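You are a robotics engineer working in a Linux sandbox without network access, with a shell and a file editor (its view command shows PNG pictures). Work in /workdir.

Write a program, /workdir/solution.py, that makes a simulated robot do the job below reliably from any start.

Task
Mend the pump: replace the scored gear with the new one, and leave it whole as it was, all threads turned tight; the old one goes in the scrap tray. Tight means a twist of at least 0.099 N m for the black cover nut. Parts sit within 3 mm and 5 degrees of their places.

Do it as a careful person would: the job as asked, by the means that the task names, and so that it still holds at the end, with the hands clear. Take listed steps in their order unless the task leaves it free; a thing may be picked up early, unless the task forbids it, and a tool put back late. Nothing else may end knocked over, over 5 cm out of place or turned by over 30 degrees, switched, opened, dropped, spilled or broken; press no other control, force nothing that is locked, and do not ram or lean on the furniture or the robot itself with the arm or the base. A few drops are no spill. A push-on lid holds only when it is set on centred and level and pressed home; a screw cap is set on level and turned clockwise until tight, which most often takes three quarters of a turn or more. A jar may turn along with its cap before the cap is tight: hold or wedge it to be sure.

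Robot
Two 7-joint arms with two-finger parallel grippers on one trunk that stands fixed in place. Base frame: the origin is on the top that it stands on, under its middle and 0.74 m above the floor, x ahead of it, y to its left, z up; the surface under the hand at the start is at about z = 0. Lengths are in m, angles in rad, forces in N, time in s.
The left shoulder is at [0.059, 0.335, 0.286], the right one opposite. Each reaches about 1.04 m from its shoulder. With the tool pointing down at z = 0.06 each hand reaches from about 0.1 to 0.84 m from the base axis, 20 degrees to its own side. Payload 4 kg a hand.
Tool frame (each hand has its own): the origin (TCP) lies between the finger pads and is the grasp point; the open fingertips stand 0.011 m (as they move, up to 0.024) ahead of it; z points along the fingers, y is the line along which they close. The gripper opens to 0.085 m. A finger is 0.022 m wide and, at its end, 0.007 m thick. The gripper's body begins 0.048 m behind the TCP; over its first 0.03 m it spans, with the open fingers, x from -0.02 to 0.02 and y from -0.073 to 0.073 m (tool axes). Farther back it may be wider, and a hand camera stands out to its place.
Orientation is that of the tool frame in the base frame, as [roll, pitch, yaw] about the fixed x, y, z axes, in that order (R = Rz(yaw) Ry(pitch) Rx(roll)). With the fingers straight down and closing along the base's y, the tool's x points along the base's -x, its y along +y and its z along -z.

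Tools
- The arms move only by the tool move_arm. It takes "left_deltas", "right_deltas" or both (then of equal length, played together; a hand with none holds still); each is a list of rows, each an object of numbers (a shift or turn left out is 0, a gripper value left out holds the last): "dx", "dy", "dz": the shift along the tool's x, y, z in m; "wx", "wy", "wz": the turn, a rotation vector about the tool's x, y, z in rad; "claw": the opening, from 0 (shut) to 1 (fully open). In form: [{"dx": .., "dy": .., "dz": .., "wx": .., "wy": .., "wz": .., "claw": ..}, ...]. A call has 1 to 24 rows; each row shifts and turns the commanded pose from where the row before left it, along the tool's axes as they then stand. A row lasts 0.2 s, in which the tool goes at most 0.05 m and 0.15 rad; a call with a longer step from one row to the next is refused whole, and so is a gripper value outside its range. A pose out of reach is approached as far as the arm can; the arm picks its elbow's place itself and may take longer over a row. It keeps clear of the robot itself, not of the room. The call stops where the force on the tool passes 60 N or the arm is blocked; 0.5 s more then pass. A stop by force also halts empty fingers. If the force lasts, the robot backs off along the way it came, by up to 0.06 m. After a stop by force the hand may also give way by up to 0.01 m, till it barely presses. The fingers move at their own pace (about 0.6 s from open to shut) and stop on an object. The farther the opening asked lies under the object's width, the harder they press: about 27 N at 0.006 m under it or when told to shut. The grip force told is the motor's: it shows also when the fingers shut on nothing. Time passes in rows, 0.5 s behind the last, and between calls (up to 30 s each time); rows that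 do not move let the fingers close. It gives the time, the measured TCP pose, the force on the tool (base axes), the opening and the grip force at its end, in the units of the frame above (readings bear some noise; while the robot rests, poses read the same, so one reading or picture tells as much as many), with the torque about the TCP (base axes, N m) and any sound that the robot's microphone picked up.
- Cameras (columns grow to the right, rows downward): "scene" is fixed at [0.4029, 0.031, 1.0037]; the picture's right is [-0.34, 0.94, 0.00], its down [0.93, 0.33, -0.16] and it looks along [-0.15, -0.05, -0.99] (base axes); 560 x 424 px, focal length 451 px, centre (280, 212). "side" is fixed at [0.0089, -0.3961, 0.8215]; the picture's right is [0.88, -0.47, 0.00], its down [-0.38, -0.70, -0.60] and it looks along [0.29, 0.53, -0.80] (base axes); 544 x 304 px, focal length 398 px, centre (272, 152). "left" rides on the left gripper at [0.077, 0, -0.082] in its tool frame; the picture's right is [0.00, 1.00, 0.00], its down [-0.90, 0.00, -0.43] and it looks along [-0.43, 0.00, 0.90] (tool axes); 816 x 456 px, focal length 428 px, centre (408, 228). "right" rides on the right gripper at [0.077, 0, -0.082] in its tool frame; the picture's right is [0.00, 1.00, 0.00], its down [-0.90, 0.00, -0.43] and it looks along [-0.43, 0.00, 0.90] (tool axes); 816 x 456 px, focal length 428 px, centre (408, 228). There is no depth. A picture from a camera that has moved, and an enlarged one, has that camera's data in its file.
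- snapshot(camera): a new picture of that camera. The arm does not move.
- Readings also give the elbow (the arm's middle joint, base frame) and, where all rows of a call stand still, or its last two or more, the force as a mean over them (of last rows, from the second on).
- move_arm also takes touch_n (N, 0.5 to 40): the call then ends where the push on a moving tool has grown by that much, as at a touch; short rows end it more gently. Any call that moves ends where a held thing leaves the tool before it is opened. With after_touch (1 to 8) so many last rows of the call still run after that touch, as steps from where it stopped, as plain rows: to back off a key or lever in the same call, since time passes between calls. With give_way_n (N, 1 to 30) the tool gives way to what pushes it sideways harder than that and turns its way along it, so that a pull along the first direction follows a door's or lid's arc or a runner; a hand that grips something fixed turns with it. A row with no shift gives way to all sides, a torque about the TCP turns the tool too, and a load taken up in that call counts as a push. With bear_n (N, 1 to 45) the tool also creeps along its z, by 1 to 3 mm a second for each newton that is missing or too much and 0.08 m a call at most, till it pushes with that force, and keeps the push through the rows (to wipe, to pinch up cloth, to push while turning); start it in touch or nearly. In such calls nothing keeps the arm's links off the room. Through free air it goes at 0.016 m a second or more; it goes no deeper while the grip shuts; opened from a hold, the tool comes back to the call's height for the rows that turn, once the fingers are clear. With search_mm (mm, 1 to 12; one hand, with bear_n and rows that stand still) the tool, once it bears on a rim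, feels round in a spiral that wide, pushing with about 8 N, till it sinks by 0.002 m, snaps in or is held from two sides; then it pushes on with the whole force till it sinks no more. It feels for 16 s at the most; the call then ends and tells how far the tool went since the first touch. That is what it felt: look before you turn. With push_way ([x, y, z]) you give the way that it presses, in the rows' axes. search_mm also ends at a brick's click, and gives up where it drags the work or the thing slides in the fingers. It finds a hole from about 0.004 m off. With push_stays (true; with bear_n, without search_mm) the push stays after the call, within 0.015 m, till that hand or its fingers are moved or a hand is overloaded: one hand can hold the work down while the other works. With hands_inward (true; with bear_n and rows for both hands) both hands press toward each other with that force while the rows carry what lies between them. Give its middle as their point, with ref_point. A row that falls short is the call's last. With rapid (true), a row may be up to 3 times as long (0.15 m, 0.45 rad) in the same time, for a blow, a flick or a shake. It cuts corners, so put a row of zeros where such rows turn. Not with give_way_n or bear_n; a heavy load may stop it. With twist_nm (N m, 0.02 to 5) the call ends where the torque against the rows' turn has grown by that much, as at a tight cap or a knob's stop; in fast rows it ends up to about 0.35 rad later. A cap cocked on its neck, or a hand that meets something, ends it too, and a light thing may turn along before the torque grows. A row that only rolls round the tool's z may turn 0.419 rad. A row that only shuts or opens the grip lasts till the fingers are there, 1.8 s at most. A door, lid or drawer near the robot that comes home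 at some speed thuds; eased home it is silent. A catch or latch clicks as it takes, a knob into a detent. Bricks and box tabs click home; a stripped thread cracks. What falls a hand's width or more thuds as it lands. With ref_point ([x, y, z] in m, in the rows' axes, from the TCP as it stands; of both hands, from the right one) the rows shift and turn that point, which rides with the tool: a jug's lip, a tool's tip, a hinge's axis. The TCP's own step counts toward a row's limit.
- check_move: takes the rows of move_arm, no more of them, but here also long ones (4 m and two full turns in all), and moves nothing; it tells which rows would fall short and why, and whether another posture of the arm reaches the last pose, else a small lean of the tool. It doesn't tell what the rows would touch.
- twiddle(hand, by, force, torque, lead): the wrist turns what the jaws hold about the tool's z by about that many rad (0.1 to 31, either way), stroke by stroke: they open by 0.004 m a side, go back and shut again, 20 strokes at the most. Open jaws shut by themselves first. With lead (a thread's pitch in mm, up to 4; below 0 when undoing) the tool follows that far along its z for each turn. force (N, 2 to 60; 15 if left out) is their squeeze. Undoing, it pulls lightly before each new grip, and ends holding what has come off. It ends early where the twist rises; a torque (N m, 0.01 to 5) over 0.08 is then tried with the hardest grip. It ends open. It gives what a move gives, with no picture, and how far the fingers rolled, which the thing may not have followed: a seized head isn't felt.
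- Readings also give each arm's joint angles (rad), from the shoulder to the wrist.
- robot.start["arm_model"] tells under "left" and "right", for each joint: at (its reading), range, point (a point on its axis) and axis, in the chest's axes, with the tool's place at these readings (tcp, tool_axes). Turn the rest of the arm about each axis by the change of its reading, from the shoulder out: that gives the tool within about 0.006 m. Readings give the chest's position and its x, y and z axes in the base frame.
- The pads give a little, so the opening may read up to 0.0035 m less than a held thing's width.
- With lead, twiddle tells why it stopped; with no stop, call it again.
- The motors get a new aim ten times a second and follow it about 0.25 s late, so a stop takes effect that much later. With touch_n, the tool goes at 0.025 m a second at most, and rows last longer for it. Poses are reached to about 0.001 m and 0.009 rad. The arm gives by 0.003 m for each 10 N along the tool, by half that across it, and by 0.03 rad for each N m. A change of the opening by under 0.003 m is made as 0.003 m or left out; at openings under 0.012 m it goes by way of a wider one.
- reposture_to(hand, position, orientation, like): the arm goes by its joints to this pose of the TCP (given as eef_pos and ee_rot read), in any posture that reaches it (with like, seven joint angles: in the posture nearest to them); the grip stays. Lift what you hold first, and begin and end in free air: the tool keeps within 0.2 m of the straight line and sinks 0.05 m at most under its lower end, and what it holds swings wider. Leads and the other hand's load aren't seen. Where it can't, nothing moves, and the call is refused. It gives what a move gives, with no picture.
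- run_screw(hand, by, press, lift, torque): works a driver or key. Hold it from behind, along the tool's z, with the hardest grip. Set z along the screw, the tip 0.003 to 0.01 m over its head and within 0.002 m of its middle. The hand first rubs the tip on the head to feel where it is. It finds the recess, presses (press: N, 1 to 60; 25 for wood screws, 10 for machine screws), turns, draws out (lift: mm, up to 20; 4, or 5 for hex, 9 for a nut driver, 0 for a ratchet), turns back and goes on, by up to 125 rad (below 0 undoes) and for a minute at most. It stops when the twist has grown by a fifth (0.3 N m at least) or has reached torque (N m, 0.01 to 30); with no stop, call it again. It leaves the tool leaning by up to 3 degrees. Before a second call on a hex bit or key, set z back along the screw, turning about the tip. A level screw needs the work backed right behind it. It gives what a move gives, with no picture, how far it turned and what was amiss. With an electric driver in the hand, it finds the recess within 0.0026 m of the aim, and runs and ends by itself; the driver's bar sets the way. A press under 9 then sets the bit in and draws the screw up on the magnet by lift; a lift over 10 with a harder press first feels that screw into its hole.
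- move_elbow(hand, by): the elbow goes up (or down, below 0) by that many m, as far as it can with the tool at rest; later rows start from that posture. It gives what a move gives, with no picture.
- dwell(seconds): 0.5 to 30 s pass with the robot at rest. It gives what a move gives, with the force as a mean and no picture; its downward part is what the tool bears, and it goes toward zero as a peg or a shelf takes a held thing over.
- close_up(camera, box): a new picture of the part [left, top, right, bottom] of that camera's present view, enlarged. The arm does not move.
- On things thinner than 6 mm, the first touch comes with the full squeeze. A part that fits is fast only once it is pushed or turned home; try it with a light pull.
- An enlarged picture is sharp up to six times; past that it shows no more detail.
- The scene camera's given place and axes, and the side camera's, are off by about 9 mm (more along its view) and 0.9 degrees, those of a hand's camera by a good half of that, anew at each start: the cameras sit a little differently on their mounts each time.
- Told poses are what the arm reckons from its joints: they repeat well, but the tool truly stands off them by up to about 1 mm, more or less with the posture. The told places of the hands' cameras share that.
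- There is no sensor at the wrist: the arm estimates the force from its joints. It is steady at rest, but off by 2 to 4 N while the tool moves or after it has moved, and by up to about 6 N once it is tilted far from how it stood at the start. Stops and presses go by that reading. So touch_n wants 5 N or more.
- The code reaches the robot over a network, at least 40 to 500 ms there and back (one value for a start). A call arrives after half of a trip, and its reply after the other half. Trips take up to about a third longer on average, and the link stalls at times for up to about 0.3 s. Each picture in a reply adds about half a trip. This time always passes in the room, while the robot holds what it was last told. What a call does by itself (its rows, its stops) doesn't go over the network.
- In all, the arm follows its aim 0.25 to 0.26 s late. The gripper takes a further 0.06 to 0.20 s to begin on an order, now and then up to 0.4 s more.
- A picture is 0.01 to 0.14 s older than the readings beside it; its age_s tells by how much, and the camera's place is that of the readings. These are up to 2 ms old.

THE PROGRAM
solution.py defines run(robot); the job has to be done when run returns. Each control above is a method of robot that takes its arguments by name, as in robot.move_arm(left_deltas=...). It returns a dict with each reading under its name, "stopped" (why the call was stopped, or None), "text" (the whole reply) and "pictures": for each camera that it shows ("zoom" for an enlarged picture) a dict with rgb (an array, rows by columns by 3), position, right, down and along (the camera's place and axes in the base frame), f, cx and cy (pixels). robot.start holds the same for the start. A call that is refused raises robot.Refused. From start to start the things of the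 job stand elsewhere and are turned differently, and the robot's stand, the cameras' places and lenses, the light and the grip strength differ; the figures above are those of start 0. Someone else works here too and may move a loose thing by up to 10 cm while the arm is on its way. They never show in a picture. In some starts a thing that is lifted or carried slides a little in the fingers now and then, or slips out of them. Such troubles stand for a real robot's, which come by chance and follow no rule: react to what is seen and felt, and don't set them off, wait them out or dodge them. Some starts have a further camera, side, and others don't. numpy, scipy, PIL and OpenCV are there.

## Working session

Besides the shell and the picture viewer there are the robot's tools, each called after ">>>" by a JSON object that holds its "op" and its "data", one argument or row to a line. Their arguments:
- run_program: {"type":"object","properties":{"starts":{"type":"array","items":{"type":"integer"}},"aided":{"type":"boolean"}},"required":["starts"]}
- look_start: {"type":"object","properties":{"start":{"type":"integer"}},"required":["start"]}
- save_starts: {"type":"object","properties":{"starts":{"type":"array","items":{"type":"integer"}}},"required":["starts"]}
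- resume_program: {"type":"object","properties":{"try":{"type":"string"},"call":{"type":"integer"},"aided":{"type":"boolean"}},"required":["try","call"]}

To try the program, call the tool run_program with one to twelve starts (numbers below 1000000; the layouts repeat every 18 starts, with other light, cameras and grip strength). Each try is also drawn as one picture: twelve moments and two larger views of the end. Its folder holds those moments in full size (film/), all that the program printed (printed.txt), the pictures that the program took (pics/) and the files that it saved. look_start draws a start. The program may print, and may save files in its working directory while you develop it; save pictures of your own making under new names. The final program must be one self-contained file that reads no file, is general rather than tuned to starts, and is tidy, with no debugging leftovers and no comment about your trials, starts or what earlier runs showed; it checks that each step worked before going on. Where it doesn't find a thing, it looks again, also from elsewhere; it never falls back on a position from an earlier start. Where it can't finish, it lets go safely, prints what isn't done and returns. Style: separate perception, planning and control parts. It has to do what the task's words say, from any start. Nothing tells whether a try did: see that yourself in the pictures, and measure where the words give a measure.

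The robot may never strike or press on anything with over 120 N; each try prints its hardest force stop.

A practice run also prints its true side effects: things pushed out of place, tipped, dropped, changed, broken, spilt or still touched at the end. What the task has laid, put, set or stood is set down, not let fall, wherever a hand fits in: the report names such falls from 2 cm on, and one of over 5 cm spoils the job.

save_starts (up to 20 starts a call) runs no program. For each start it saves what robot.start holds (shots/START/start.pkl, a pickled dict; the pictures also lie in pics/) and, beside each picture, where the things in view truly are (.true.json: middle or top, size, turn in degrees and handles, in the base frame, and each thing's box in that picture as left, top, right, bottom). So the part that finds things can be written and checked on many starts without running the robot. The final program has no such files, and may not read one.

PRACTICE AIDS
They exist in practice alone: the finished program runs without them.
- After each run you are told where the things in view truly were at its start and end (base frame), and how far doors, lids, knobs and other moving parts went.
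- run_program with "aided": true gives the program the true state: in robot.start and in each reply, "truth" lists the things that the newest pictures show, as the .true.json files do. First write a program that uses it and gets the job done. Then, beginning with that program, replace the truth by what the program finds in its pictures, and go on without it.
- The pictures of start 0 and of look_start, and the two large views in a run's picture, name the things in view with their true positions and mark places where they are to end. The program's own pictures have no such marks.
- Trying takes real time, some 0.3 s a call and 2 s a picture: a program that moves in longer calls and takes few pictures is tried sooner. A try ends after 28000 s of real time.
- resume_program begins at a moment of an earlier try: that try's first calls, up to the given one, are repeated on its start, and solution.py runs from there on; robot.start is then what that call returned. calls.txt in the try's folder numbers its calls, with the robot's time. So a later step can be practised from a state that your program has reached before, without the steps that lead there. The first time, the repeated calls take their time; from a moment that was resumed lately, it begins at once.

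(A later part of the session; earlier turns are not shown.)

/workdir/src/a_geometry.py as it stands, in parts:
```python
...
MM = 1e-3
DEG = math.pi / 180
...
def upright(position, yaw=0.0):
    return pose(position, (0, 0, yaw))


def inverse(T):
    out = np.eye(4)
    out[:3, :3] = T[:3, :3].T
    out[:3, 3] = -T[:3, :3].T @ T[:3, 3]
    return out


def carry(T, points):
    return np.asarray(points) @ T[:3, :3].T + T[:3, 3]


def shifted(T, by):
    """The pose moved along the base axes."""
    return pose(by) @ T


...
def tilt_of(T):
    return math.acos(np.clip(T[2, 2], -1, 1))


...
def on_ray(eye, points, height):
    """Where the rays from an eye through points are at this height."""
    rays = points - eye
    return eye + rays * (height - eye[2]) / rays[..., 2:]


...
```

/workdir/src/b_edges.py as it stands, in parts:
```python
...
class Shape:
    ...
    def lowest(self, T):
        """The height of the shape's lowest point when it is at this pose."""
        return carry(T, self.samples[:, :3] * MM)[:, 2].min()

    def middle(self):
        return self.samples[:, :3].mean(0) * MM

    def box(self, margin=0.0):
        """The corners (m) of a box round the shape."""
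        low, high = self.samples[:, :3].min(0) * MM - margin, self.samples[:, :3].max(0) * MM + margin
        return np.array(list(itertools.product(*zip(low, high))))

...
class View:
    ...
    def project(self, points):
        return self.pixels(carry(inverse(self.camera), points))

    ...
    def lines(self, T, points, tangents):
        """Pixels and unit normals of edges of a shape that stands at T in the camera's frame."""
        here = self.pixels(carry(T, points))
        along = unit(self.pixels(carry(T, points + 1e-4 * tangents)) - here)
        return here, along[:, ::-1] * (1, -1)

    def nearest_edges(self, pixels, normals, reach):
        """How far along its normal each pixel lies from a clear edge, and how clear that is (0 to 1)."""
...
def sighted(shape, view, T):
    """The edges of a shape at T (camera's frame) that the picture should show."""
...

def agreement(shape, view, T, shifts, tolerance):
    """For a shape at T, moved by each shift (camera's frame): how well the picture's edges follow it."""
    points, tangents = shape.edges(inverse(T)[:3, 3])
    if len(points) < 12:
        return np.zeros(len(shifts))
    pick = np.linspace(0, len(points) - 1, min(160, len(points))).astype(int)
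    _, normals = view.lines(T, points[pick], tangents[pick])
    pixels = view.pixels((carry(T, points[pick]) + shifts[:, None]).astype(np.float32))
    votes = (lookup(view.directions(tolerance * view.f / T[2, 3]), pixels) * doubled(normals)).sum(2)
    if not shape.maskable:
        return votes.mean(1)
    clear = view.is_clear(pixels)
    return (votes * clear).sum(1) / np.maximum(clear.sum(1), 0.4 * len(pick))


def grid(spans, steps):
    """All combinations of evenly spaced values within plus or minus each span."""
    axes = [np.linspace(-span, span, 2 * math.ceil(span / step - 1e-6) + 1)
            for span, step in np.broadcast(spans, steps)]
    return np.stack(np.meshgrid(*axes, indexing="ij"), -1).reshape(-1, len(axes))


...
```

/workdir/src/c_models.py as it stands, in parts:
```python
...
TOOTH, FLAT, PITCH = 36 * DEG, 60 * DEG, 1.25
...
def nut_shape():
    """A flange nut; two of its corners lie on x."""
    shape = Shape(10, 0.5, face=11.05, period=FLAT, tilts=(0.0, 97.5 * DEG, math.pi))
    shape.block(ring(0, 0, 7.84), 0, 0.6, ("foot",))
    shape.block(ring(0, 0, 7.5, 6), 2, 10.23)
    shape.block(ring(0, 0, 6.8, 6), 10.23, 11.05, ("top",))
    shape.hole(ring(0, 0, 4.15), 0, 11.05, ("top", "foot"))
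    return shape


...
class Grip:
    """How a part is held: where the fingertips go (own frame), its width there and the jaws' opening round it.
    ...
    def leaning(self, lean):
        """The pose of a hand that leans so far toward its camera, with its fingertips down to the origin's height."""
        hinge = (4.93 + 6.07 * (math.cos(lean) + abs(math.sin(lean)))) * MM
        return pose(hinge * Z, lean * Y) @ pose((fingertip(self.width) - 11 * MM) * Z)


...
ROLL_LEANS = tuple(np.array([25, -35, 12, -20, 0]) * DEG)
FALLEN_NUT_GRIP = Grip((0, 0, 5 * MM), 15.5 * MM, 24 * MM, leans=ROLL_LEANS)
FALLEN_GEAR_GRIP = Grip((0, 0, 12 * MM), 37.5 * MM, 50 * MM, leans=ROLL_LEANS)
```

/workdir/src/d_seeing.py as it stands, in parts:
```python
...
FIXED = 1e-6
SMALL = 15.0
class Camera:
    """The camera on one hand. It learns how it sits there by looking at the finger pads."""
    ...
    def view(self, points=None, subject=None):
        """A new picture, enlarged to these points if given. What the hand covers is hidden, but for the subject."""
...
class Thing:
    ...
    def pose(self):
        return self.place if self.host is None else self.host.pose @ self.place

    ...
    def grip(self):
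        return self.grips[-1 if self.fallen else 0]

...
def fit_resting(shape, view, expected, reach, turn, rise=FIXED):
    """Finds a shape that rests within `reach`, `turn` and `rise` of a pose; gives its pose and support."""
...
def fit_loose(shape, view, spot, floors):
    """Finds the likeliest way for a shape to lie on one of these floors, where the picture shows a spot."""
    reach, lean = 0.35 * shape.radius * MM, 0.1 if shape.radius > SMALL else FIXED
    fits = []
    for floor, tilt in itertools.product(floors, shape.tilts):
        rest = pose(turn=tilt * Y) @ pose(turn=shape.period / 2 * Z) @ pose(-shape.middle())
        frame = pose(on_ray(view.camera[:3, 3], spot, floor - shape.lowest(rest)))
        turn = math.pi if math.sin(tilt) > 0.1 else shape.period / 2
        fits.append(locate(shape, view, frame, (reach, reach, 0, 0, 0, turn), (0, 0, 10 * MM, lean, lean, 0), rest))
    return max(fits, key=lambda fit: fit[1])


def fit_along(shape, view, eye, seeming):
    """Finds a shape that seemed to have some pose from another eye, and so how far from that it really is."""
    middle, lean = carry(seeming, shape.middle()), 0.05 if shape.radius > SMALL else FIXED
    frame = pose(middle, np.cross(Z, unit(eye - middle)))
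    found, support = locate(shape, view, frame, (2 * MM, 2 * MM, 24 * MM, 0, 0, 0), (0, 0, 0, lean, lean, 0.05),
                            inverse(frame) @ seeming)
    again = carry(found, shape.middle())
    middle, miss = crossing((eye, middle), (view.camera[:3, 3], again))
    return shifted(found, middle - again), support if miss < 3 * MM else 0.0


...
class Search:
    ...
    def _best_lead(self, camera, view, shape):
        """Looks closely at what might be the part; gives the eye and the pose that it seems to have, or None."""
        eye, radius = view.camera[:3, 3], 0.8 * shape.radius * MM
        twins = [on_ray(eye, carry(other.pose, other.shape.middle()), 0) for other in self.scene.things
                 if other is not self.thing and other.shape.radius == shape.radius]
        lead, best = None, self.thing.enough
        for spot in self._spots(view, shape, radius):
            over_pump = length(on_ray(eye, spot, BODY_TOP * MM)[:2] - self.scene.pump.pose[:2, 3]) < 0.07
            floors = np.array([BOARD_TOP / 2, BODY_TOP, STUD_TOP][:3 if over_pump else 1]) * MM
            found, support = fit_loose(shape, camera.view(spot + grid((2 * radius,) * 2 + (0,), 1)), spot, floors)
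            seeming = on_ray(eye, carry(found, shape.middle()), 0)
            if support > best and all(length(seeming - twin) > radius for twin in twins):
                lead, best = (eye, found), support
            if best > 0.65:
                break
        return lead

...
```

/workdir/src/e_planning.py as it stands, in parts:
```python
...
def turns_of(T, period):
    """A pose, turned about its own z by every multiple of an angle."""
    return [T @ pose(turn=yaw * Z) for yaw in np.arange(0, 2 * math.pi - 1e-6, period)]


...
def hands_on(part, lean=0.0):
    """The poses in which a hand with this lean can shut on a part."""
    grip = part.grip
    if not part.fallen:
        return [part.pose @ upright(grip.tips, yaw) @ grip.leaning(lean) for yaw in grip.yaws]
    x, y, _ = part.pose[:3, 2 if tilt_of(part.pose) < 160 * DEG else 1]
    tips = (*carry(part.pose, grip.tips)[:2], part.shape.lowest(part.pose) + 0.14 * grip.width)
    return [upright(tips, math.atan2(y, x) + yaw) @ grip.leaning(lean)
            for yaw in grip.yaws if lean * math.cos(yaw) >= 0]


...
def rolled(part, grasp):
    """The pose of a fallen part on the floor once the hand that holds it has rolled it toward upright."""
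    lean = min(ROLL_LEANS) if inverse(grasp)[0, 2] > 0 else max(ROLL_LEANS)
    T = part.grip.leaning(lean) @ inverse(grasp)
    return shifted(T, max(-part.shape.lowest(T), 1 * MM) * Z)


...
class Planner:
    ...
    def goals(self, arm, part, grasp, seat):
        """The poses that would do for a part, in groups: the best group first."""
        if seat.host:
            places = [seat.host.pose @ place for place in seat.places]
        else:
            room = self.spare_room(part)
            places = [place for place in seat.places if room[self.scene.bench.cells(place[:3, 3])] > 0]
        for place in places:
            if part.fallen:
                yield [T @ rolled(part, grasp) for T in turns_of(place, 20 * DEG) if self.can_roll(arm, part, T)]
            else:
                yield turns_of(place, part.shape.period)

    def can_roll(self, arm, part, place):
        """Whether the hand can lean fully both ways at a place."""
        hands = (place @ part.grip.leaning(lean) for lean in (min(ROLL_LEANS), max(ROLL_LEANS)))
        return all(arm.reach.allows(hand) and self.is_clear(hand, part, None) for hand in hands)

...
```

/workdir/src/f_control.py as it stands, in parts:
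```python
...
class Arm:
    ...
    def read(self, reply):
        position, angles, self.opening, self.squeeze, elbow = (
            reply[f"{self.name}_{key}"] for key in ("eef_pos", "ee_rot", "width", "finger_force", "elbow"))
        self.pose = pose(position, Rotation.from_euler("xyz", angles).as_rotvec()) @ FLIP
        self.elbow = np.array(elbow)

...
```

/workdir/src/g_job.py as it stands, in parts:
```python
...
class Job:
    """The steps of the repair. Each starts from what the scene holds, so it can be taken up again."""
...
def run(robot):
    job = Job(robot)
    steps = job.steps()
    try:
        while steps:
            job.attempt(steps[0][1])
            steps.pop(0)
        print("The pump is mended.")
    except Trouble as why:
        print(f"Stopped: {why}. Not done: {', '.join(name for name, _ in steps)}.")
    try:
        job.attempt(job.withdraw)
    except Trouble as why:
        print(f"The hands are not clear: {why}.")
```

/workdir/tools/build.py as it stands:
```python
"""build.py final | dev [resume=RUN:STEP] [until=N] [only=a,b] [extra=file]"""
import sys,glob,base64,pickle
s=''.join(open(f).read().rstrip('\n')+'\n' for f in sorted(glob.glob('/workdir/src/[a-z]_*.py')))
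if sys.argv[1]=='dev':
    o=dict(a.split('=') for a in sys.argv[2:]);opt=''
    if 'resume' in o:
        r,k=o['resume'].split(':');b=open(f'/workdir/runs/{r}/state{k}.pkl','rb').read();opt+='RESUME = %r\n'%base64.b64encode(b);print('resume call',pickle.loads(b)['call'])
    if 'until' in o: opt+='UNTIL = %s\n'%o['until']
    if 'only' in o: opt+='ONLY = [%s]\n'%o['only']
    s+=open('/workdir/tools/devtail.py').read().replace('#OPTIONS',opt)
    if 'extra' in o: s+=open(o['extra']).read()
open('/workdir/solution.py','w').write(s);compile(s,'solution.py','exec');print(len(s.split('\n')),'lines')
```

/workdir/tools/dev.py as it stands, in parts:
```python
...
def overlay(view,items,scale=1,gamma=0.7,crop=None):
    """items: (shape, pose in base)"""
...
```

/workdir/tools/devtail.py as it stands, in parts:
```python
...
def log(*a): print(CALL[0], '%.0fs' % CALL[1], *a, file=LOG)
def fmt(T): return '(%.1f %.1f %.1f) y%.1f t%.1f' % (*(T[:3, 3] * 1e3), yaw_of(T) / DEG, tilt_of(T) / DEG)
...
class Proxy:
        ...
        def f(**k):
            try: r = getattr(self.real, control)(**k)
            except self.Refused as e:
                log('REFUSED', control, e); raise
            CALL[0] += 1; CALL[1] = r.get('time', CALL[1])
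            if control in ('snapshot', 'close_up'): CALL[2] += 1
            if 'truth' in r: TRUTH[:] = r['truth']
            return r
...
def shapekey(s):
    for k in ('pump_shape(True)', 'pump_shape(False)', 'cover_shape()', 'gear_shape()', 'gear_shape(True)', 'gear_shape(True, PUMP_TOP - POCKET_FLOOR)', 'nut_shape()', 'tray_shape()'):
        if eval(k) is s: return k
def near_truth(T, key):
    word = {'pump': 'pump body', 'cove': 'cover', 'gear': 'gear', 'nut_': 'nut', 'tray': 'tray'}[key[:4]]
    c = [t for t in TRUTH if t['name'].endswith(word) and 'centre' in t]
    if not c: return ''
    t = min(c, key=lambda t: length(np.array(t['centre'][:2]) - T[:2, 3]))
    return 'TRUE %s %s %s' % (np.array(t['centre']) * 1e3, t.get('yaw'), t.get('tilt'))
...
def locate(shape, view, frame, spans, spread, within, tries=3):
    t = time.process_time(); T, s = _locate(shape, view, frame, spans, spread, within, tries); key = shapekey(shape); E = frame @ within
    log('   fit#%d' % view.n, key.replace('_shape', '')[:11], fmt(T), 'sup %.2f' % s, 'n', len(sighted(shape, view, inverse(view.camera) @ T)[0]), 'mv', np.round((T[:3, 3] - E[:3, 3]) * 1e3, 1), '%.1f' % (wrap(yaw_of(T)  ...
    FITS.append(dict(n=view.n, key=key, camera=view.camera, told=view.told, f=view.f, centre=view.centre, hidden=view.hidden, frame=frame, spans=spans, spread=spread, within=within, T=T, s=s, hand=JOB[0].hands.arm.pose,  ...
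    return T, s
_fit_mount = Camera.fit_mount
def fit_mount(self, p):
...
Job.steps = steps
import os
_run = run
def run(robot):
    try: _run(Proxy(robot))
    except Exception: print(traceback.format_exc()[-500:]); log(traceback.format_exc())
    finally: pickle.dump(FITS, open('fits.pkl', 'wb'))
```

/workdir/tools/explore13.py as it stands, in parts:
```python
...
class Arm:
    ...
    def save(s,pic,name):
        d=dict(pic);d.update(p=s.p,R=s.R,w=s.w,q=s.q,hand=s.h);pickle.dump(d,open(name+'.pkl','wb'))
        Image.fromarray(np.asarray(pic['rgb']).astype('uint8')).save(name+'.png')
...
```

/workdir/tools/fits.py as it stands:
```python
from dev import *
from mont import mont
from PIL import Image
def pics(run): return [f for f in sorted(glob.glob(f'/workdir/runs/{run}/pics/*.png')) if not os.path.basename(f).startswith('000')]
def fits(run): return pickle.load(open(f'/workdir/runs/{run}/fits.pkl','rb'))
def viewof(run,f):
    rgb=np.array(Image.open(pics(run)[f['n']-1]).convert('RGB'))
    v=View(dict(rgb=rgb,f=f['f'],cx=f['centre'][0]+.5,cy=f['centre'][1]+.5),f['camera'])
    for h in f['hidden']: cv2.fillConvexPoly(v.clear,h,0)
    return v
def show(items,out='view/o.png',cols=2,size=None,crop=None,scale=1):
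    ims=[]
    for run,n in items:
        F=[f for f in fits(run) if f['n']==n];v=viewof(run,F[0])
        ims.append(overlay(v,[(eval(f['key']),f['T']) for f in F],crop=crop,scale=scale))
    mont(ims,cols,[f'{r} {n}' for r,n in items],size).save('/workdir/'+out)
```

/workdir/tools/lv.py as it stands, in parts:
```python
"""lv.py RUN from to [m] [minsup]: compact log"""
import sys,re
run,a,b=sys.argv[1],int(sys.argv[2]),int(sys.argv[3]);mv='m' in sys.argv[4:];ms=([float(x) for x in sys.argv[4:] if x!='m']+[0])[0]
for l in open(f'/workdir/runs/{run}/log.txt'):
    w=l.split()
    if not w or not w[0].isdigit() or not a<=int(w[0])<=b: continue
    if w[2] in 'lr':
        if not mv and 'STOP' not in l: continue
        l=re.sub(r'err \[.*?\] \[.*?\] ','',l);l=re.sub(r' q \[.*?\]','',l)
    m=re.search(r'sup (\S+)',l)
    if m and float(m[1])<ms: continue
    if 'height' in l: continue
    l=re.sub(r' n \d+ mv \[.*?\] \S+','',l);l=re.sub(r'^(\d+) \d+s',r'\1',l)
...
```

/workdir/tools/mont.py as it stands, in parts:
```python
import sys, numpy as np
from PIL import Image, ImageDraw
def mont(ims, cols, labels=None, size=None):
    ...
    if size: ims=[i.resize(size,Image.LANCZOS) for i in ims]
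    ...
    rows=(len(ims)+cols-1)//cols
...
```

```bash
cd /workdir/tools && cat > sh.py <<'E'
"""sh.py W H COLS run:n ... : best fit overlays, cropped"""
from fits import *
w,h,cols=map(int,sys.argv[1:4]);ims=[]
for a in sys.argv[4:]:
    run,n=a.split(':');n=int(n);f=max((f for f in fits(run) if f['n']==n),key=lambda f:f['s']);v=viewof(run,f);sh=eval(f['key'])
    px=v.project(carry(f['T'],sh.box()));sc=min(4,.8*min(w,h)/np.ptp(px,axis=0).max())
    v0=overlay(v,[(sh,f['T'])],scale=sc,crop=(w,h),gamma=.55);ims.append(v0)
mont(ims,cols,[a[-9:] for a in sys.argv[4:]]).save('/workdir/view/o.png')
E
python sh.py 280 280 4 021_start40:132 021_start40:153 021_start40:233 021_start40:277 021_start38:133 021_start38:154 021_start38:159 021_start38:116
```

```text
(no output)
```

View /workdir/view/o.png

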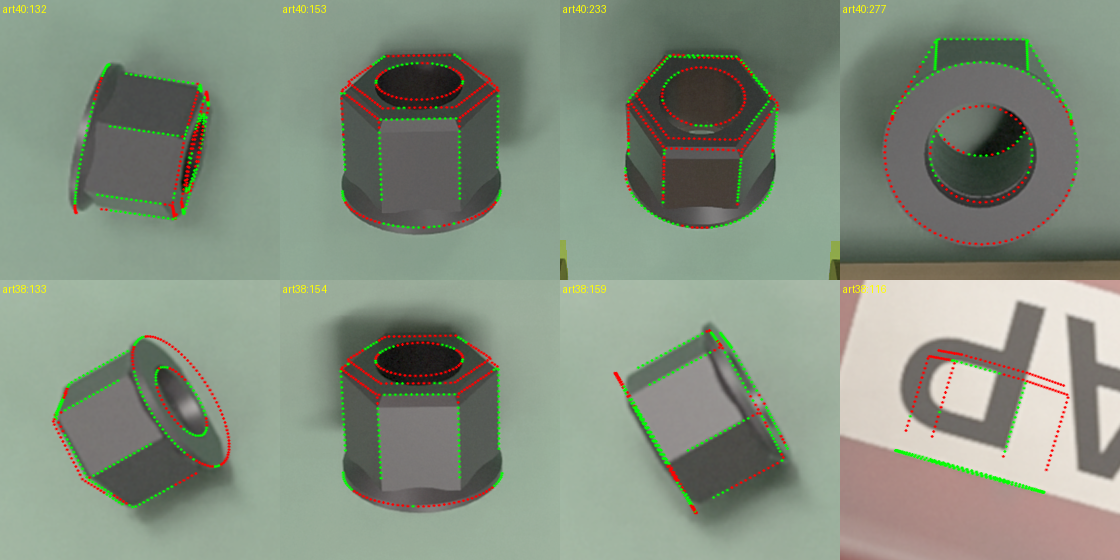

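```bash
cd /workdir && python - <<'E'
def sub(f,a,b):
    s=open(f).read(); assert s.count(a)==1,(f,a,s.count(a)); open(f,'w').write(s.replace(a,b))
sub('src/c_models.py','tilts=(0.0, 97.5 * DEG, math.pi)','tilts=(0.0, 90 * DEG, math.pi)')
sub('src/c_models.py','Grip((0, 0, 5 * MM), 15.5 * MM, 24 * MM','Grip((0, 0, 5 * MM), 14.3 * MM, 22 * MM')
sub('src/d_seeing.py','''        turn = math.pi if math.sin(tilt) > 0.1 else shape.period / 2
        fits.append(locate(shape, view, frame, (reach, reach, 0, 0, 0, turn), (0, 0, 10 * MM, lean, lean, 0), rest))
''','''        yaws, turn = ((0, math.pi), math.pi / 2) if math.sin(tilt) > 0.1 else ((0,), shape.period / 2)
        spans, spread = (reach, reach, 0, 0, 0, turn), (0, 0, 10 * MM, lean, lean, 0)
        fits += [locate(shape, view, frame @ pose(turn=yaw * Z), spans, spread, rest) for yaw in yaws]
''')
sub('src/e_planning.py','''    x, y, _ = part.pose[:3, 2 if tilt_of(part.pose) < 160 * DEG else 1]
    tips = (*carry(part.pose, grip.tips)[:2], part.shape.lowest(part.pose) + 0.14 * grip.width)
    return [upright(tips, math.atan2(y, x) + yaw) @ grip.leaning(lean)
            for yaw in grip.yaws if lean * math.cos(yaw) >= 0]
''','''    if tilt_of(part.pose) < 160 * DEG:
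        ways = [side * part.pose[:3, 2] for side in (1, -1) if side * lean >= 0]
    else:
        ways = [T[:3, 0] for T in turns_of(part.pose, FLAT)]
    tips = (*carry(part.pose, grip.tips)[:2], part.shape.lowest(part.pose) + 0.14 * grip.width)
    return [upright(tips, math.atan2(y, x)) @ grip.leaning(lean) for x, y, _ in ways]
''')
sub('src/e_planning.py','''        for place in places:
            if part.fallen:
                yield [T @ rolled(part, grasp) for T in turns_of(place, 20 * DEG) if self.can_roll(arm, part, T)]
            else:
                yield turns_of(place, part.shape.period)
''','''        if not part.fallen:
            yield from (turns_of(place, part.shape.period) for place in places)
            return
        for choosy, place in itertools.product((True, False), places):
            yield [T @ rolled(part, grasp) for T in turns_of(place, 20 * DEG)
                   if not choosy or self.can_roll(arm, part, T)]
''')
sub('tools/devtail.py','''    log('   fit#%d' % view.n''','''    if not QUIET[0]: log('   fit#%d' % view.n''')
sub('tools/devtail.py','''_fit_mount = Camera.fit_mount''','''QUIET = [0]; _fit_loose = fit_loose
def fit_loose(shape, view, spot, floors):
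    QUIET[0] = 1; T, s = _fit_loose(shape, view, spot, floors); QUIET[0] = 0; key = shapekey(shape)
    log('   loose#%d' % view.n, key.replace('_shape', '')[:11], fmt(T), 'sup %.2f' % s, near_truth(T, key)); return T, s
_fit_mount = Camera.fit_mount''')
E
cd tools; cat > t17.py <<'E'
from fits import *
for a in '40:132 40:151 40:158 40:273 38:110 38:133 38:159 38:168 38:116 40:45 40:92'.split():
    st,n=a.split(':');run='021_start'+st;F=[f for f in fits(run) if f['n']==int(n)];f=F[0];v=viewof(run,f);sh=eval(f['key'])
    spot=on_ray(v.camera[:3,3],f['frame'][:3,3],0);t=time.time();T,s=fit_loose(sh,v,spot,[7*MM]);print(a,fmt(T),'%.2f'%s,'was %.2f'%max(f['s'] for f in F),'%.1fs'%(time.time()-t))
for a in '40:153 40:233 38:154'.split():
    st,n=a.split(':');run='021_start'+st;f=[f for f in fits(run) if f['n']==int(n)][0];v=viewof(run,f);sh=eval(f['key'])
    T=f['T']@pose(sh.middle());ax=T[:3,2];T=pose(T[:3,3],math.atan2(ax[1],ax[0])*Z)@pose(turn=math.pi/2*Y)@pose(turn=FLAT/2*Z)@pose(-sh.middle())
    print(a,[(dz,round(fit_resting(sh,v,shifted(T,(dz*MM-T[2,3])*Z),.004,3*DEG)[1],2)) for dz in (5.5,6.5,7.8,9)])
E
python t17.py; python lv.py 021_start40 393 410 m | head -8
```

```text
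40:132 (429.9 -137.4 7.5) yaw 109.3 tilt 90.0 0.77 was 0.57 0.5s
40:151 (429.8 -137.5 7.5) yaw 109.5 tilt 90.0 0.82 was 0.50 0.5s
40:158 (430.4 -137.4 8.1) yaw 109.4 tilt 90.0 0.75 was 0.60 0.5s
40:273 (335.9 -124.6 15.9) yaw 90.0 tilt 180.0 0.79 was 0.79 0.5s
38:110 (221.4 -90.0 8.3) yaw -30.8 tilt 90.0 0.80 was 0.52 0.5s
38:133 (220.3 -90.4 6.1) yaw -30.9 tilt 90.0 0.78 was 0.57 0.5s
38:159 (227.0 -99.3 9.0) yaw 153.4 tilt 90.0 0.57 was 0.68 0.5s
38:168 (226.9 -98.5 9.7) yaw 153.2 tilt 90.0 0.58 was 0.62 0.5s
38:116 (395.2 -198.3 9.9) yaw -75.3 tilt 90.0 0.26 was 0.60 0.5s
40:45 (400.9 -157.6 30.4) yaw 51.5 tilt 87.8 0.38 was 0.38 1.6s
40:92 (419.3 -141.6 20.4) yaw -129.7 tilt 90.5 0.40 was 0.69 1.7s
40:153 [(5.5, 0.57), (6.5, 0.69), (7.8, 0.77), (9, 0.72)]
40:233 [(5.5, 0.51), (6.5, 0.54), (7.8, 0.7), (9, 0.52)]
38:154 [(5.5, 0.65), (6.5, 0.79), (7.8, 0.76), (9, 0.61)]
393 #233 nut (429.6 -137.5 7.8) y107.5 t96.9 sup 0.44 T [ 431 -131 7] -40 90
394 l move 5 tou 8 (432.2 -127.6 27.5) y77.8 t24.9 w 24.5 ff 0 F [-4 2 4]
395 l move 2 (432.4 -127.6 27.8) y77.8 t25 w 15.1 ff 41 F [-1 1 3]
396 l move 5 (431.5 -126.9 151.4) y77.9 t24.9 w 15.1 ff 42 F [-2 0 1]
397 l move 24 (400.6 -152.9 150.9) y-65.8 t19.1 w 15.1 ff 42 F [-2 0 1]
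398 l move 10 (389.5 -162.2 150.9) y-119.8 t35.2 w 15.1 ff 42 F [-2 0 1]
399 l move 0 (389 -162.5 150.8) y-119.8 t35.1 w 15.1 ff 41 F [-2 1 3]
401 l move 8 (389.2 -162.2 46.9) y-120.1 t35 w 15.1 ff 42 F [0 0 1]
```

```bash
cd /workdir/tools; cat > t18.py <<'E'
from fits import *
ims=[]
for a in '38:159 38:168 40:45 40:92'.split():
    st,n=a.split(':');run='021_start'+st;F=[f for f in fits(run) if f['n']==int(n)];f=F[0];v=viewof(run,f);sh=eval(f['key'])
    spot=on_ray(v.camera[:3,3],f['frame'][:3,3],0);T,s=fit_loose(sh,v,spot,[7*MM]);print(a,fmt(T),'%.2f'%s)
    px=v.project(carry(T,sh.box()));sc=min(4,.75*280/np.ptp(px,axis=0).max());v.rgb=v.rgb.copy()
    q=v.project(spot);o=overlay(v,[(sh,T)],scale=sc,gamma=.55);cv2.drawMarker(o,tuple((q*sc).astype(int)),(255,255,0));c=(q*sc).astype(int);ims.append(o[max(0,c[1]-140):c[1]+140,max(0,c[0]-140):c[0]+140])
mont(ims,4).save('/workdir/view/o.png')
E
python t18.py
```

```text
38:159 (227.0 -99.3 9.0) yaw 153.4 tilt 90.0 0.57
38:168 (226.9 -98.5 9.7) yaw 153.2 tilt 90.0 0.58
40:45 (400.9 -157.6 30.4) yaw 51.5 tilt 87.8 0.38
40:92 (419.3 -141.6 20.4) yaw -129.7 tilt 90.5 0.40
```

View /workdir/view/o.png

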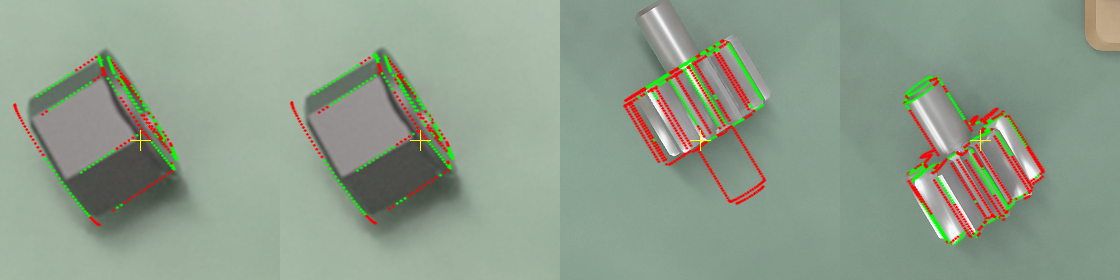

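```bash
cd /workdir && python - <<'E'
def sub(f,a,b):
    s=open(f).read(); assert s.count(a)==1,(f,a,s.count(a)); open(f,'w').write(s.replace(a,b))
sub('src/d_seeing.py','reach, lean = 0.35 * shape.radius * MM, 0.1','reach, lean = min(0.8 * shape.radius, 24) * MM, 0.1')
sub('src/d_seeing.py','grid((2 * radius,) * 2 + (0,), 1)','grid((2.4 * radius, 2.4 * radius, 0), 1)')
E
cd tools; python t17.py | head -11
```

```text
40:132 (429.9 -137.5 7.2) yaw 109.3 tilt 90.0 0.77 was 0.57 1.0s
40:151 (429.9 -137.7 7.1) yaw 109.5 tilt 90.0 0.83 was 0.50 1.0s
40:158 (430.4 -137.5 7.9) yaw 109.4 tilt 90.0 0.75 was 0.60 1.0s
40:273 (335.9 -124.7 15.8) yaw 5.4 tilt 180.0 0.79 was 0.79 1.0s
38:110 (221.4 -90.0 8.1) yaw -30.7 tilt 90.0 0.80 was 0.52 1.0s
38:133 (220.3 -90.7 5.2) yaw -30.7 tilt 90.0 0.77 was 0.57 0.9s
38:159 (220.6 -90.7 5.2) yaw -30.5 tilt 90.0 0.75 was 0.68 0.9s
38:168 (220.4 -90.2 5.0) yaw -30.5 tilt 90.0 0.75 was 0.62 0.9s
38:116 (392.3 -197.8 7.9) yaw -74.7 tilt 90.0 0.27 was 0.60 0.8s
40:45 (399.7 -154.9 20.4) yaw 43.7 tilt 87.9 0.65 was 0.38 3.0s
40:92 (399.3 -155.0 20.4) yaw 43.4 tilt 90.0 0.72 was 0.69 3.0s
```

```bash
cd /workdir && python - <<'E'
def sub(f,a,b):
    s=open(f).read(); assert s.count(a)==1,(f,a,s.count(a)); open(f,'w').write(s.replace(a,b))
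sub('src/b_edges.py','''def agreement(shape''','''def even_support(shape, view, T):
    """The share of a shape's edges that are found, with its lower, middle and upper third counting alike."""
    seen = inverse(view.camera) @ T
    points, tangents = sighted(shape, view, seen)
    if len(points) < 12:
        return 0.0
    scale = max(2.0, 0.2 * shape.step * view.f / seen[2, 3])
    offsets, strength = view.nearest_edges(*view.lines(seen, points, tangents), scale)
    thirds = (2.99 * points[:, 2] / shape.box()[:, 2].max()).astype(int)
    weights = 1 / np.maximum(np.bincount(thirds), 60)
    return float(np.average((np.abs(offsets) < scale / 2) & (strength > 0.3), weights=weights[thirds]))


def agreement(shape''')
sub('src/d_seeing.py','''        fits += [locate(shape, view, frame @ pose(turn=yaw * Z), spans, spread, rest) for yaw in yaws]
    return max(fits, key=lambda fit: fit[1])
''','''        fits += [locate(shape, view, frame @ pose(turn=yaw * Z), spans, spread, rest)[0] for yaw in yaws]
    return max(((found, even_support(shape, view, found)) for found in fits), key=lambda fit: fit[1])
''')
E
cd tools; cat > t17.py <<'E'
from fits import *
_l=locate;L=[]
def locate2(*a,**k): r=_l(*a,**k);L.append(r);return r
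fit_loose.__globals__['locate']=locate2
for a in '021_start40:132 021_start40:273 021_start40:239 021_start38:159 021_start38:116 021_start40:45 021_start40:92 021_start40:100 020_start41:68 020_start41:21 020_start41:25 020_start41:30 020_start41:33 020_start41:38 021_start40:134 021_start40:137 021_start40:141 021_start40:142'.split():
    run,n=a.split(':');F=[f for f in fits(run) if f['n']==int(n)];f=F[0];v=viewof(run,f);sh=eval(f['key']);L.clear()
    spot=on_ray(v.camera[:3,3],f['frame'][:3,3],0);t=time.time();T,s=fit_loose(sh,v,spot,[7*MM]);print(a[9:],f['key'][:3],fmt(T),'%.2f'%s,' '.join('%.0f/%.0f'%(100*b,100*even_support(sh,v,A)) for A,b in L))
E
python t17.py
```

```text
40:132 nut (429.9 -137.5 7.2) yaw 109.3 tilt 90.0 0.86 23/20 77/86 49/54 20/21
40:273 nut (335.9 -124.7 15.8) yaw 5.4 tilt 180.0 0.84 23/26 29/28 26/29 79/84
40:239 nut (384.3 -168.9 1.8) yaw 35.2 tilt 0.0 0.73 78/73 40/34 41/37 51/57
38:159 nut (220.6 -90.7 5.2) yaw -30.5 tilt 90.0 0.75 22/24 75/75 58/51 27/25
38:116 nut (392.3 -197.8 7.9) yaw -74.7 tilt 90.0 0.25 18/13 24/22 27/25 17/17
40:45 gea (399.7 -154.9 20.4) yaw 43.7 tilt 87.9 0.49 13/15 65/49 37/34 23/20 26/25
40:92 gea (399.3 -155.0 20.4) yaw 43.4 tilt 90.0 0.56 15/14 72/56 40/46 22/21 29/25
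40:100 gea (203.6 -148.7 2.7) yaw 15.7 tilt 0.3 0.86 86/86 15/11 14/13 15/9 17/12
41:68 gea (397.8 56.5 1.4) yaw 0.7 tilt 0.0 0.59 58/59 13/8 13/8 15/13 10/13
41:21 gea (306.7 -222.7 1.6) yaw 30.3 tilt 0.1 0.72 69/72 17/26 17/27 22/19 14/15
41:25 gea (312.4 26.6 23.9) yaw 108.5 tilt 87.1 0.12 12/11 30/12 30/12 8/7 8/12
41:30 gea (300.8 -362.0 32.3) yaw 64.7 tilt 119.5 0.20 8/7 16/15 13/8 22/20 14/13
41:33 gea (212.5 -328.1 36.0) yaw -160.3 tilt 119.5 0.20 11/12 17/10 14/11 10/15 10/20
41:38 gea (276.7 -145.4 16.9) yaw 28.9 tilt 1.1 0.25 21/25 17/18 17/14 19/13 18/13
40:134 nut (429.9 -137.4 7.3) yaw 109.4 tilt 90.0 0.87 20/18 77/87 37/45 20/22
40:137 nut (428.9 -134.1 16.3) yaw 112.3 tilt 90.0 0.40 23/21 33/40 34/33 14/12
40:141 nut (334.4 -276.7 20.4) yaw -90.0 tilt 180.0 0.31 20/20 32/24 23/22 27/31
40:142 nut (360.6 -244.5 9.4) yaw 174.3 tilt 90.0 0.30 22/17 22/22 24/30 26/20
```

```bash
cd /workdir/tools; cat > t18.py <<'E'
from fits import *
_l=locate;L=[]
def locate2(*a,**k): r=_l(*a,**k);L.append(r);return r
fit_loose.__globals__['locate']=locate2
ims=[];run='021_start40'
Tt=max((f for f in fits(run) if f['n']==94),key=lambda f:f['s'])['T']
for n in (45,92):
    F=[f for f in fits(run) if f['n']==int(n)];f=F[0];v=viewof(run,f);sh=eval(f['key']);L.clear()
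    spot=on_ray(v.camera[:3,3],f['frame'][:3,3],0);fit_loose(sh,v,spot,[7*MM]);
    T1=L[2][0];T2,s=_l(sh,v,pose(carry(Tt,sh.middle())),(0,)*6,(.003,.003,.003,.1,.1,.1),pose(-carry(Tt,sh.middle()))@Tt)
    print(fmt(T1),fmt(T2),s,even_support(sh,v,T2),[agreement(sh,v,inverse(v.camera)@T,np.zeros((1,3)),sh.step/2) for T in (L[1][0],T1,T2)], np.round(carry(T2,sh.middle())-on_ray(v.camera[:3,3],spot,carry(T2,sh.middle())[2]),4))
    for T in (T1,T2):
        px=v.project(carry(T,sh.box()));ims.append(overlay(v,[(sh,T)],scale=min(4,.95*280/np.ptp(px,axis=0).max()),gamma=.55,crop=(280,280)))
mont(ims,4).save('/workdir/view/o.png')
E
python t18.py
```

```text
(421.3 -144.5 23.6) yaw -130.0 tilt 92.5 (419.8 -142.4 21.7) yaw -121.9 tilt 91.1 0.4673495518565941 0.5589350193959116 [array([0.481]), array([0.412]), array([0.539])] [-0.019 -0.002  0.   ]
(419.3 -141.6 20.3) yaw -129.6 tilt 90.5 (419.9 -142.5 20.2) yaw -124.6 tilt 90.1 0.819672131147541 0.7805117587726282 [array([0.443]), array([0.476]), array([0.598])] [ 0.007 -0.005  0.   ]
```

View /workdir/view/o.png

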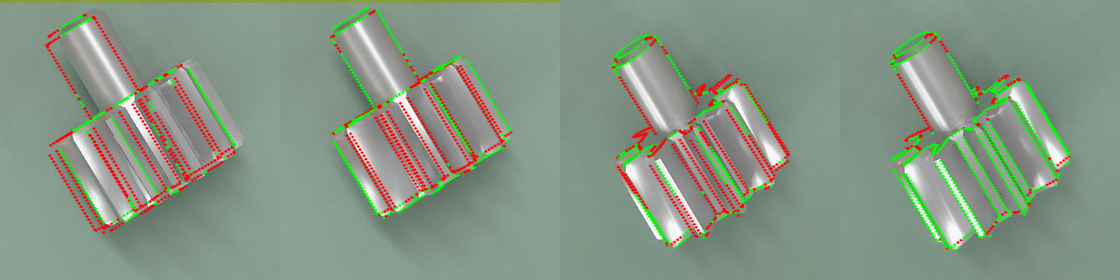

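```bash
cd /workdir && python - <<'E'
s=open('src/d_seeing.py').read()
i=s.index('def fit_loose(');j=s.index('def fit_along(')
s=s[:i]+'''def fit_loose(shape, view, spot, floors):
    """Finds the likeliest way for a shape to lie on one of these floors, where the picture shows a spot."""
    reach, lean = min(0.8 * shape.radius, 24) * MM, 0.1 if shape.radius > SMALL else FIXED
    middle, spread, fits = pose(shape.middle()), (0, 0, 10 * MM, lean, lean, 0), []
    for floor, tilt in itertools.product(floors, shape.tilts):
        rest = pose(turn=tilt * Y) @ pose(turn=shape.period / 2 * Z) @ inverse(middle)
        centre = on_ray(view.camera[:3, 3], spot, floor - shape.lowest(rest))
        if math.sin(tilt) < 0.1:
            fits.append(locate(shape, view, pose(centre), (reach, reach, 0, 0, 0, shape.period / 2), spread, rest)[0])
            continue
        for yaw in (0, math.pi):
            rough, _ = locate(shape, view, upright(centre, yaw), (reach, reach, 0, 0, 0, math.pi / 2), spread, rest)
            rolls = (reach / 3, reach / 3, reach / 9, 0, 0, shape.period / 2)
            fits.append(locate(shape, view, rough @ middle, rolls, (0, 0, 0, 0.05, 0.05, 0), inverse(middle))[0])
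    return max(((found, even_support(shape, view, found)) for found in fits), key=lambda fit: fit[1])


'''+s[j:]
open('src/d_seeing.py','w').write(s)
E
cd tools; time python t17.py | cut -c1-130
```

```text
40:132 nut (429.4 -137.0 9.1) yaw 108.9 tilt 90.7 0.85 23/20 77/86 76/85 49/54 47/52 20/21
40:273 nut (335.9 -124.7 15.8) yaw 5.4 tilt 180.0 0.84 23/26 29/28 31/30 26/29 26/25 79/84
40:239 nut (384.3 -168.9 1.8) yaw 35.2 tilt 0.0 0.73 78/73 40/34 39/38 41/37 38/35 51/57
38:159 nut (220.4 -90.9 4.2) yaw -31.2 tilt 89.9 0.76 22/24 75/75 75/76 58/51 62/52 27/25
38:116 nut (392.8 -197.9 4.7) yaw -98.2 tilt 82.3 0.54 18/13 24/22 59/48 27/25 63/54 17/17
40:45 gea (419.8 -142.5 20.9) yaw -124.6 tilt 90.3 0.77 13/15 65/49 67/49 37/34 77/77 23/20 48/39 26/25 47/46
40:92 gea (419.9 -142.5 20.1) yaw -124.6 tilt 90.1 0.78 15/14 72/56 72/56 40/46 82/78 22/21 33/31 29/25 48/44
40:100 gea (203.6 -148.7 2.7) yaw 15.7 tilt 0.3 0.86 86/86 15/11 15/13 14/13 15/13 15/9 17/12 17/12 17/11
41:68 gea (397.8 56.5 1.4) yaw 0.7 tilt 0.0 0.59 58/59 13/8 13/9 13/8 13/9 15/13 15/13 10/13 12/14
41:21 gea (306.7 -222.7 1.6) yaw 30.3 tilt 0.1 0.72 69/72 17/26 17/29 17/27 17/29 22/19 29/23 14/15 19/20
41:25 gea (314.8 26.4 27.5) yaw 96.2 tilt 87.1 0.16 12/11 30/12 29/16 30/12 29/16 8/7 9/8 8/12 9/7
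41:30 gea (301.1 -365.0 28.6) yaw 70.1 tilt 119.0 0.21 8/7 16/15 17/18 13/8 15/13 22/20 23/21 14/13 16/19
41:33 gea (210.8 -326.9 40.4) yaw -157.1 tilt 120.1 0.20 11/12 17/10 18/11 14/11 16/12 10/15 12/15 10/20 14/20
41:38 gea (276.7 -145.4 16.9) yaw 28.9 tilt 1.1 0.25 21/25 17/18 18/22 17/14 18/14 19/13 19/13 18/13 19/12
40:134 nut (429.9 -137.4 7.5) yaw 108.9 tilt 90.5 0.86 20/18 77/87 77/86 37/45 49/53 20/22
40:137 nut (428.2 -135.8 13.4) yaw 108.4 tilt 91.2 0.73 23/21 33/40 67/73 34/33 39/39 14/12
40:141 nut (334.4 -276.7 20.4) yaw -90.0 tilt 180.0 0.31 20/20 32/24 31/21 23/22 26/26 27/31
40:142 nut (360.6 -244.6 9.6) yaw 170.6 tilt 91.5 0.29 22/17 22/22 26/27 24/30 22/29 26/20
real	0m42.413s
user	0m43.713s
sys	0m1.447s
```

```bash
cd /workdir && python tools/rep.py 018 | cut -c1-700; python tools/rep.py 019 | sed 's/\[[0-9]*\] [0-9]* [0-9]*s //g' | cut -c1-260
```

```text
018_start19 [5] 316 581s the place for the scored gear does not stay in sight|[5] 390 666s the place for the scored gear does not stay in sight|[5] 438 736s the place for the scored gear does not stay in sight #51nut[-0.8  1.4 -1.7] #53nut[ 0.8 -1.3  1.7] #128gea[-0.8  1.5 -1.4] #134gea[-0.7  1.4 -5.7] #200gea[-0.1  0.2 -3.9] #220gea[-0.8  1.7 -0.3] #240cov[-0.1 -0.7 -2.5] #265nut[ 1.9 -0.  -1.9] #279nut[ 2.1  0.  -2.3]
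018_start21  #46nut[-1.1  1.6 -2.7] #48nut[ 0.9 -1.6  2.1]
018_start23  #28nut[-0.6  0.2 -1.7] #52nut[-0.9  1.6 -2. ] #107nut[ 2.1 -0.5 -2.4] #123nut[ 1.6  0.1 -1.4]
018_start26 [5] 284 548s the place for the scored gear does not stay in sight|[5] 320 610s the place for the scored gear does not stay in sight|[5] 330 629s the scored gear has left the fingers #87gea[-0.7  1.5 -6.8] #103gea[-1.5  3.3 -3.2] #111gea[-0.2  0.4 -1.8] #119gea[-0.2  0.6 -2.3]
019_start27 the place for the nut 1 does not stay in sight 
019_start28  #78nut[ 0.4  0.2 -1.8]
019_start29 the cover stopped short of its place 
019_start30 the place for the nut 3 does not stay in sight|the place for the nut 3 does not stay in sight|the place for the nut 3 does not stay in sight|the place for the nut 3 does not stay in sight|the place for the nut 3 does not stay in sight|the cover has
019_start31 the place for the nut 2 does not stay in sight #79nut[ 0.3 -0.  -1.7]
019_start32  
019_start33  
019_start34 the place for the nut 3 does not stay in sight|the place for the nut 3 does not stay in sight 
019_start35 the nut 1 stopped short of its place 
019_start36  
```

```bash
cd /workdir && python - <<'E'
def sub(f,a,b):
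    s=open(f).read(); assert s.count(a)==1,(f,a,s.count(a)); open(f,'w').write(s.replace(a,b))
sub('src/g_job.py','''    except Trouble as why:
        print(f"Stopped''','''    except Exception as why:
        print(f"Stopped''')
sub('src/g_job.py','''    except Trouble as why:
        print(f"The hands''','''    except Exception as why:
        print(f"The hands''')
sub('tools/devtail.py','''import os
''','''import os
_attempt = Job.attempt
def attempt(self, step):
    try: return _attempt(self, step)
    except Exception: log('Error', traceback.format_exc()); raise
Job.attempt = attempt
''')
E
python tools/build.py dev
```

```text
1916 lines
```

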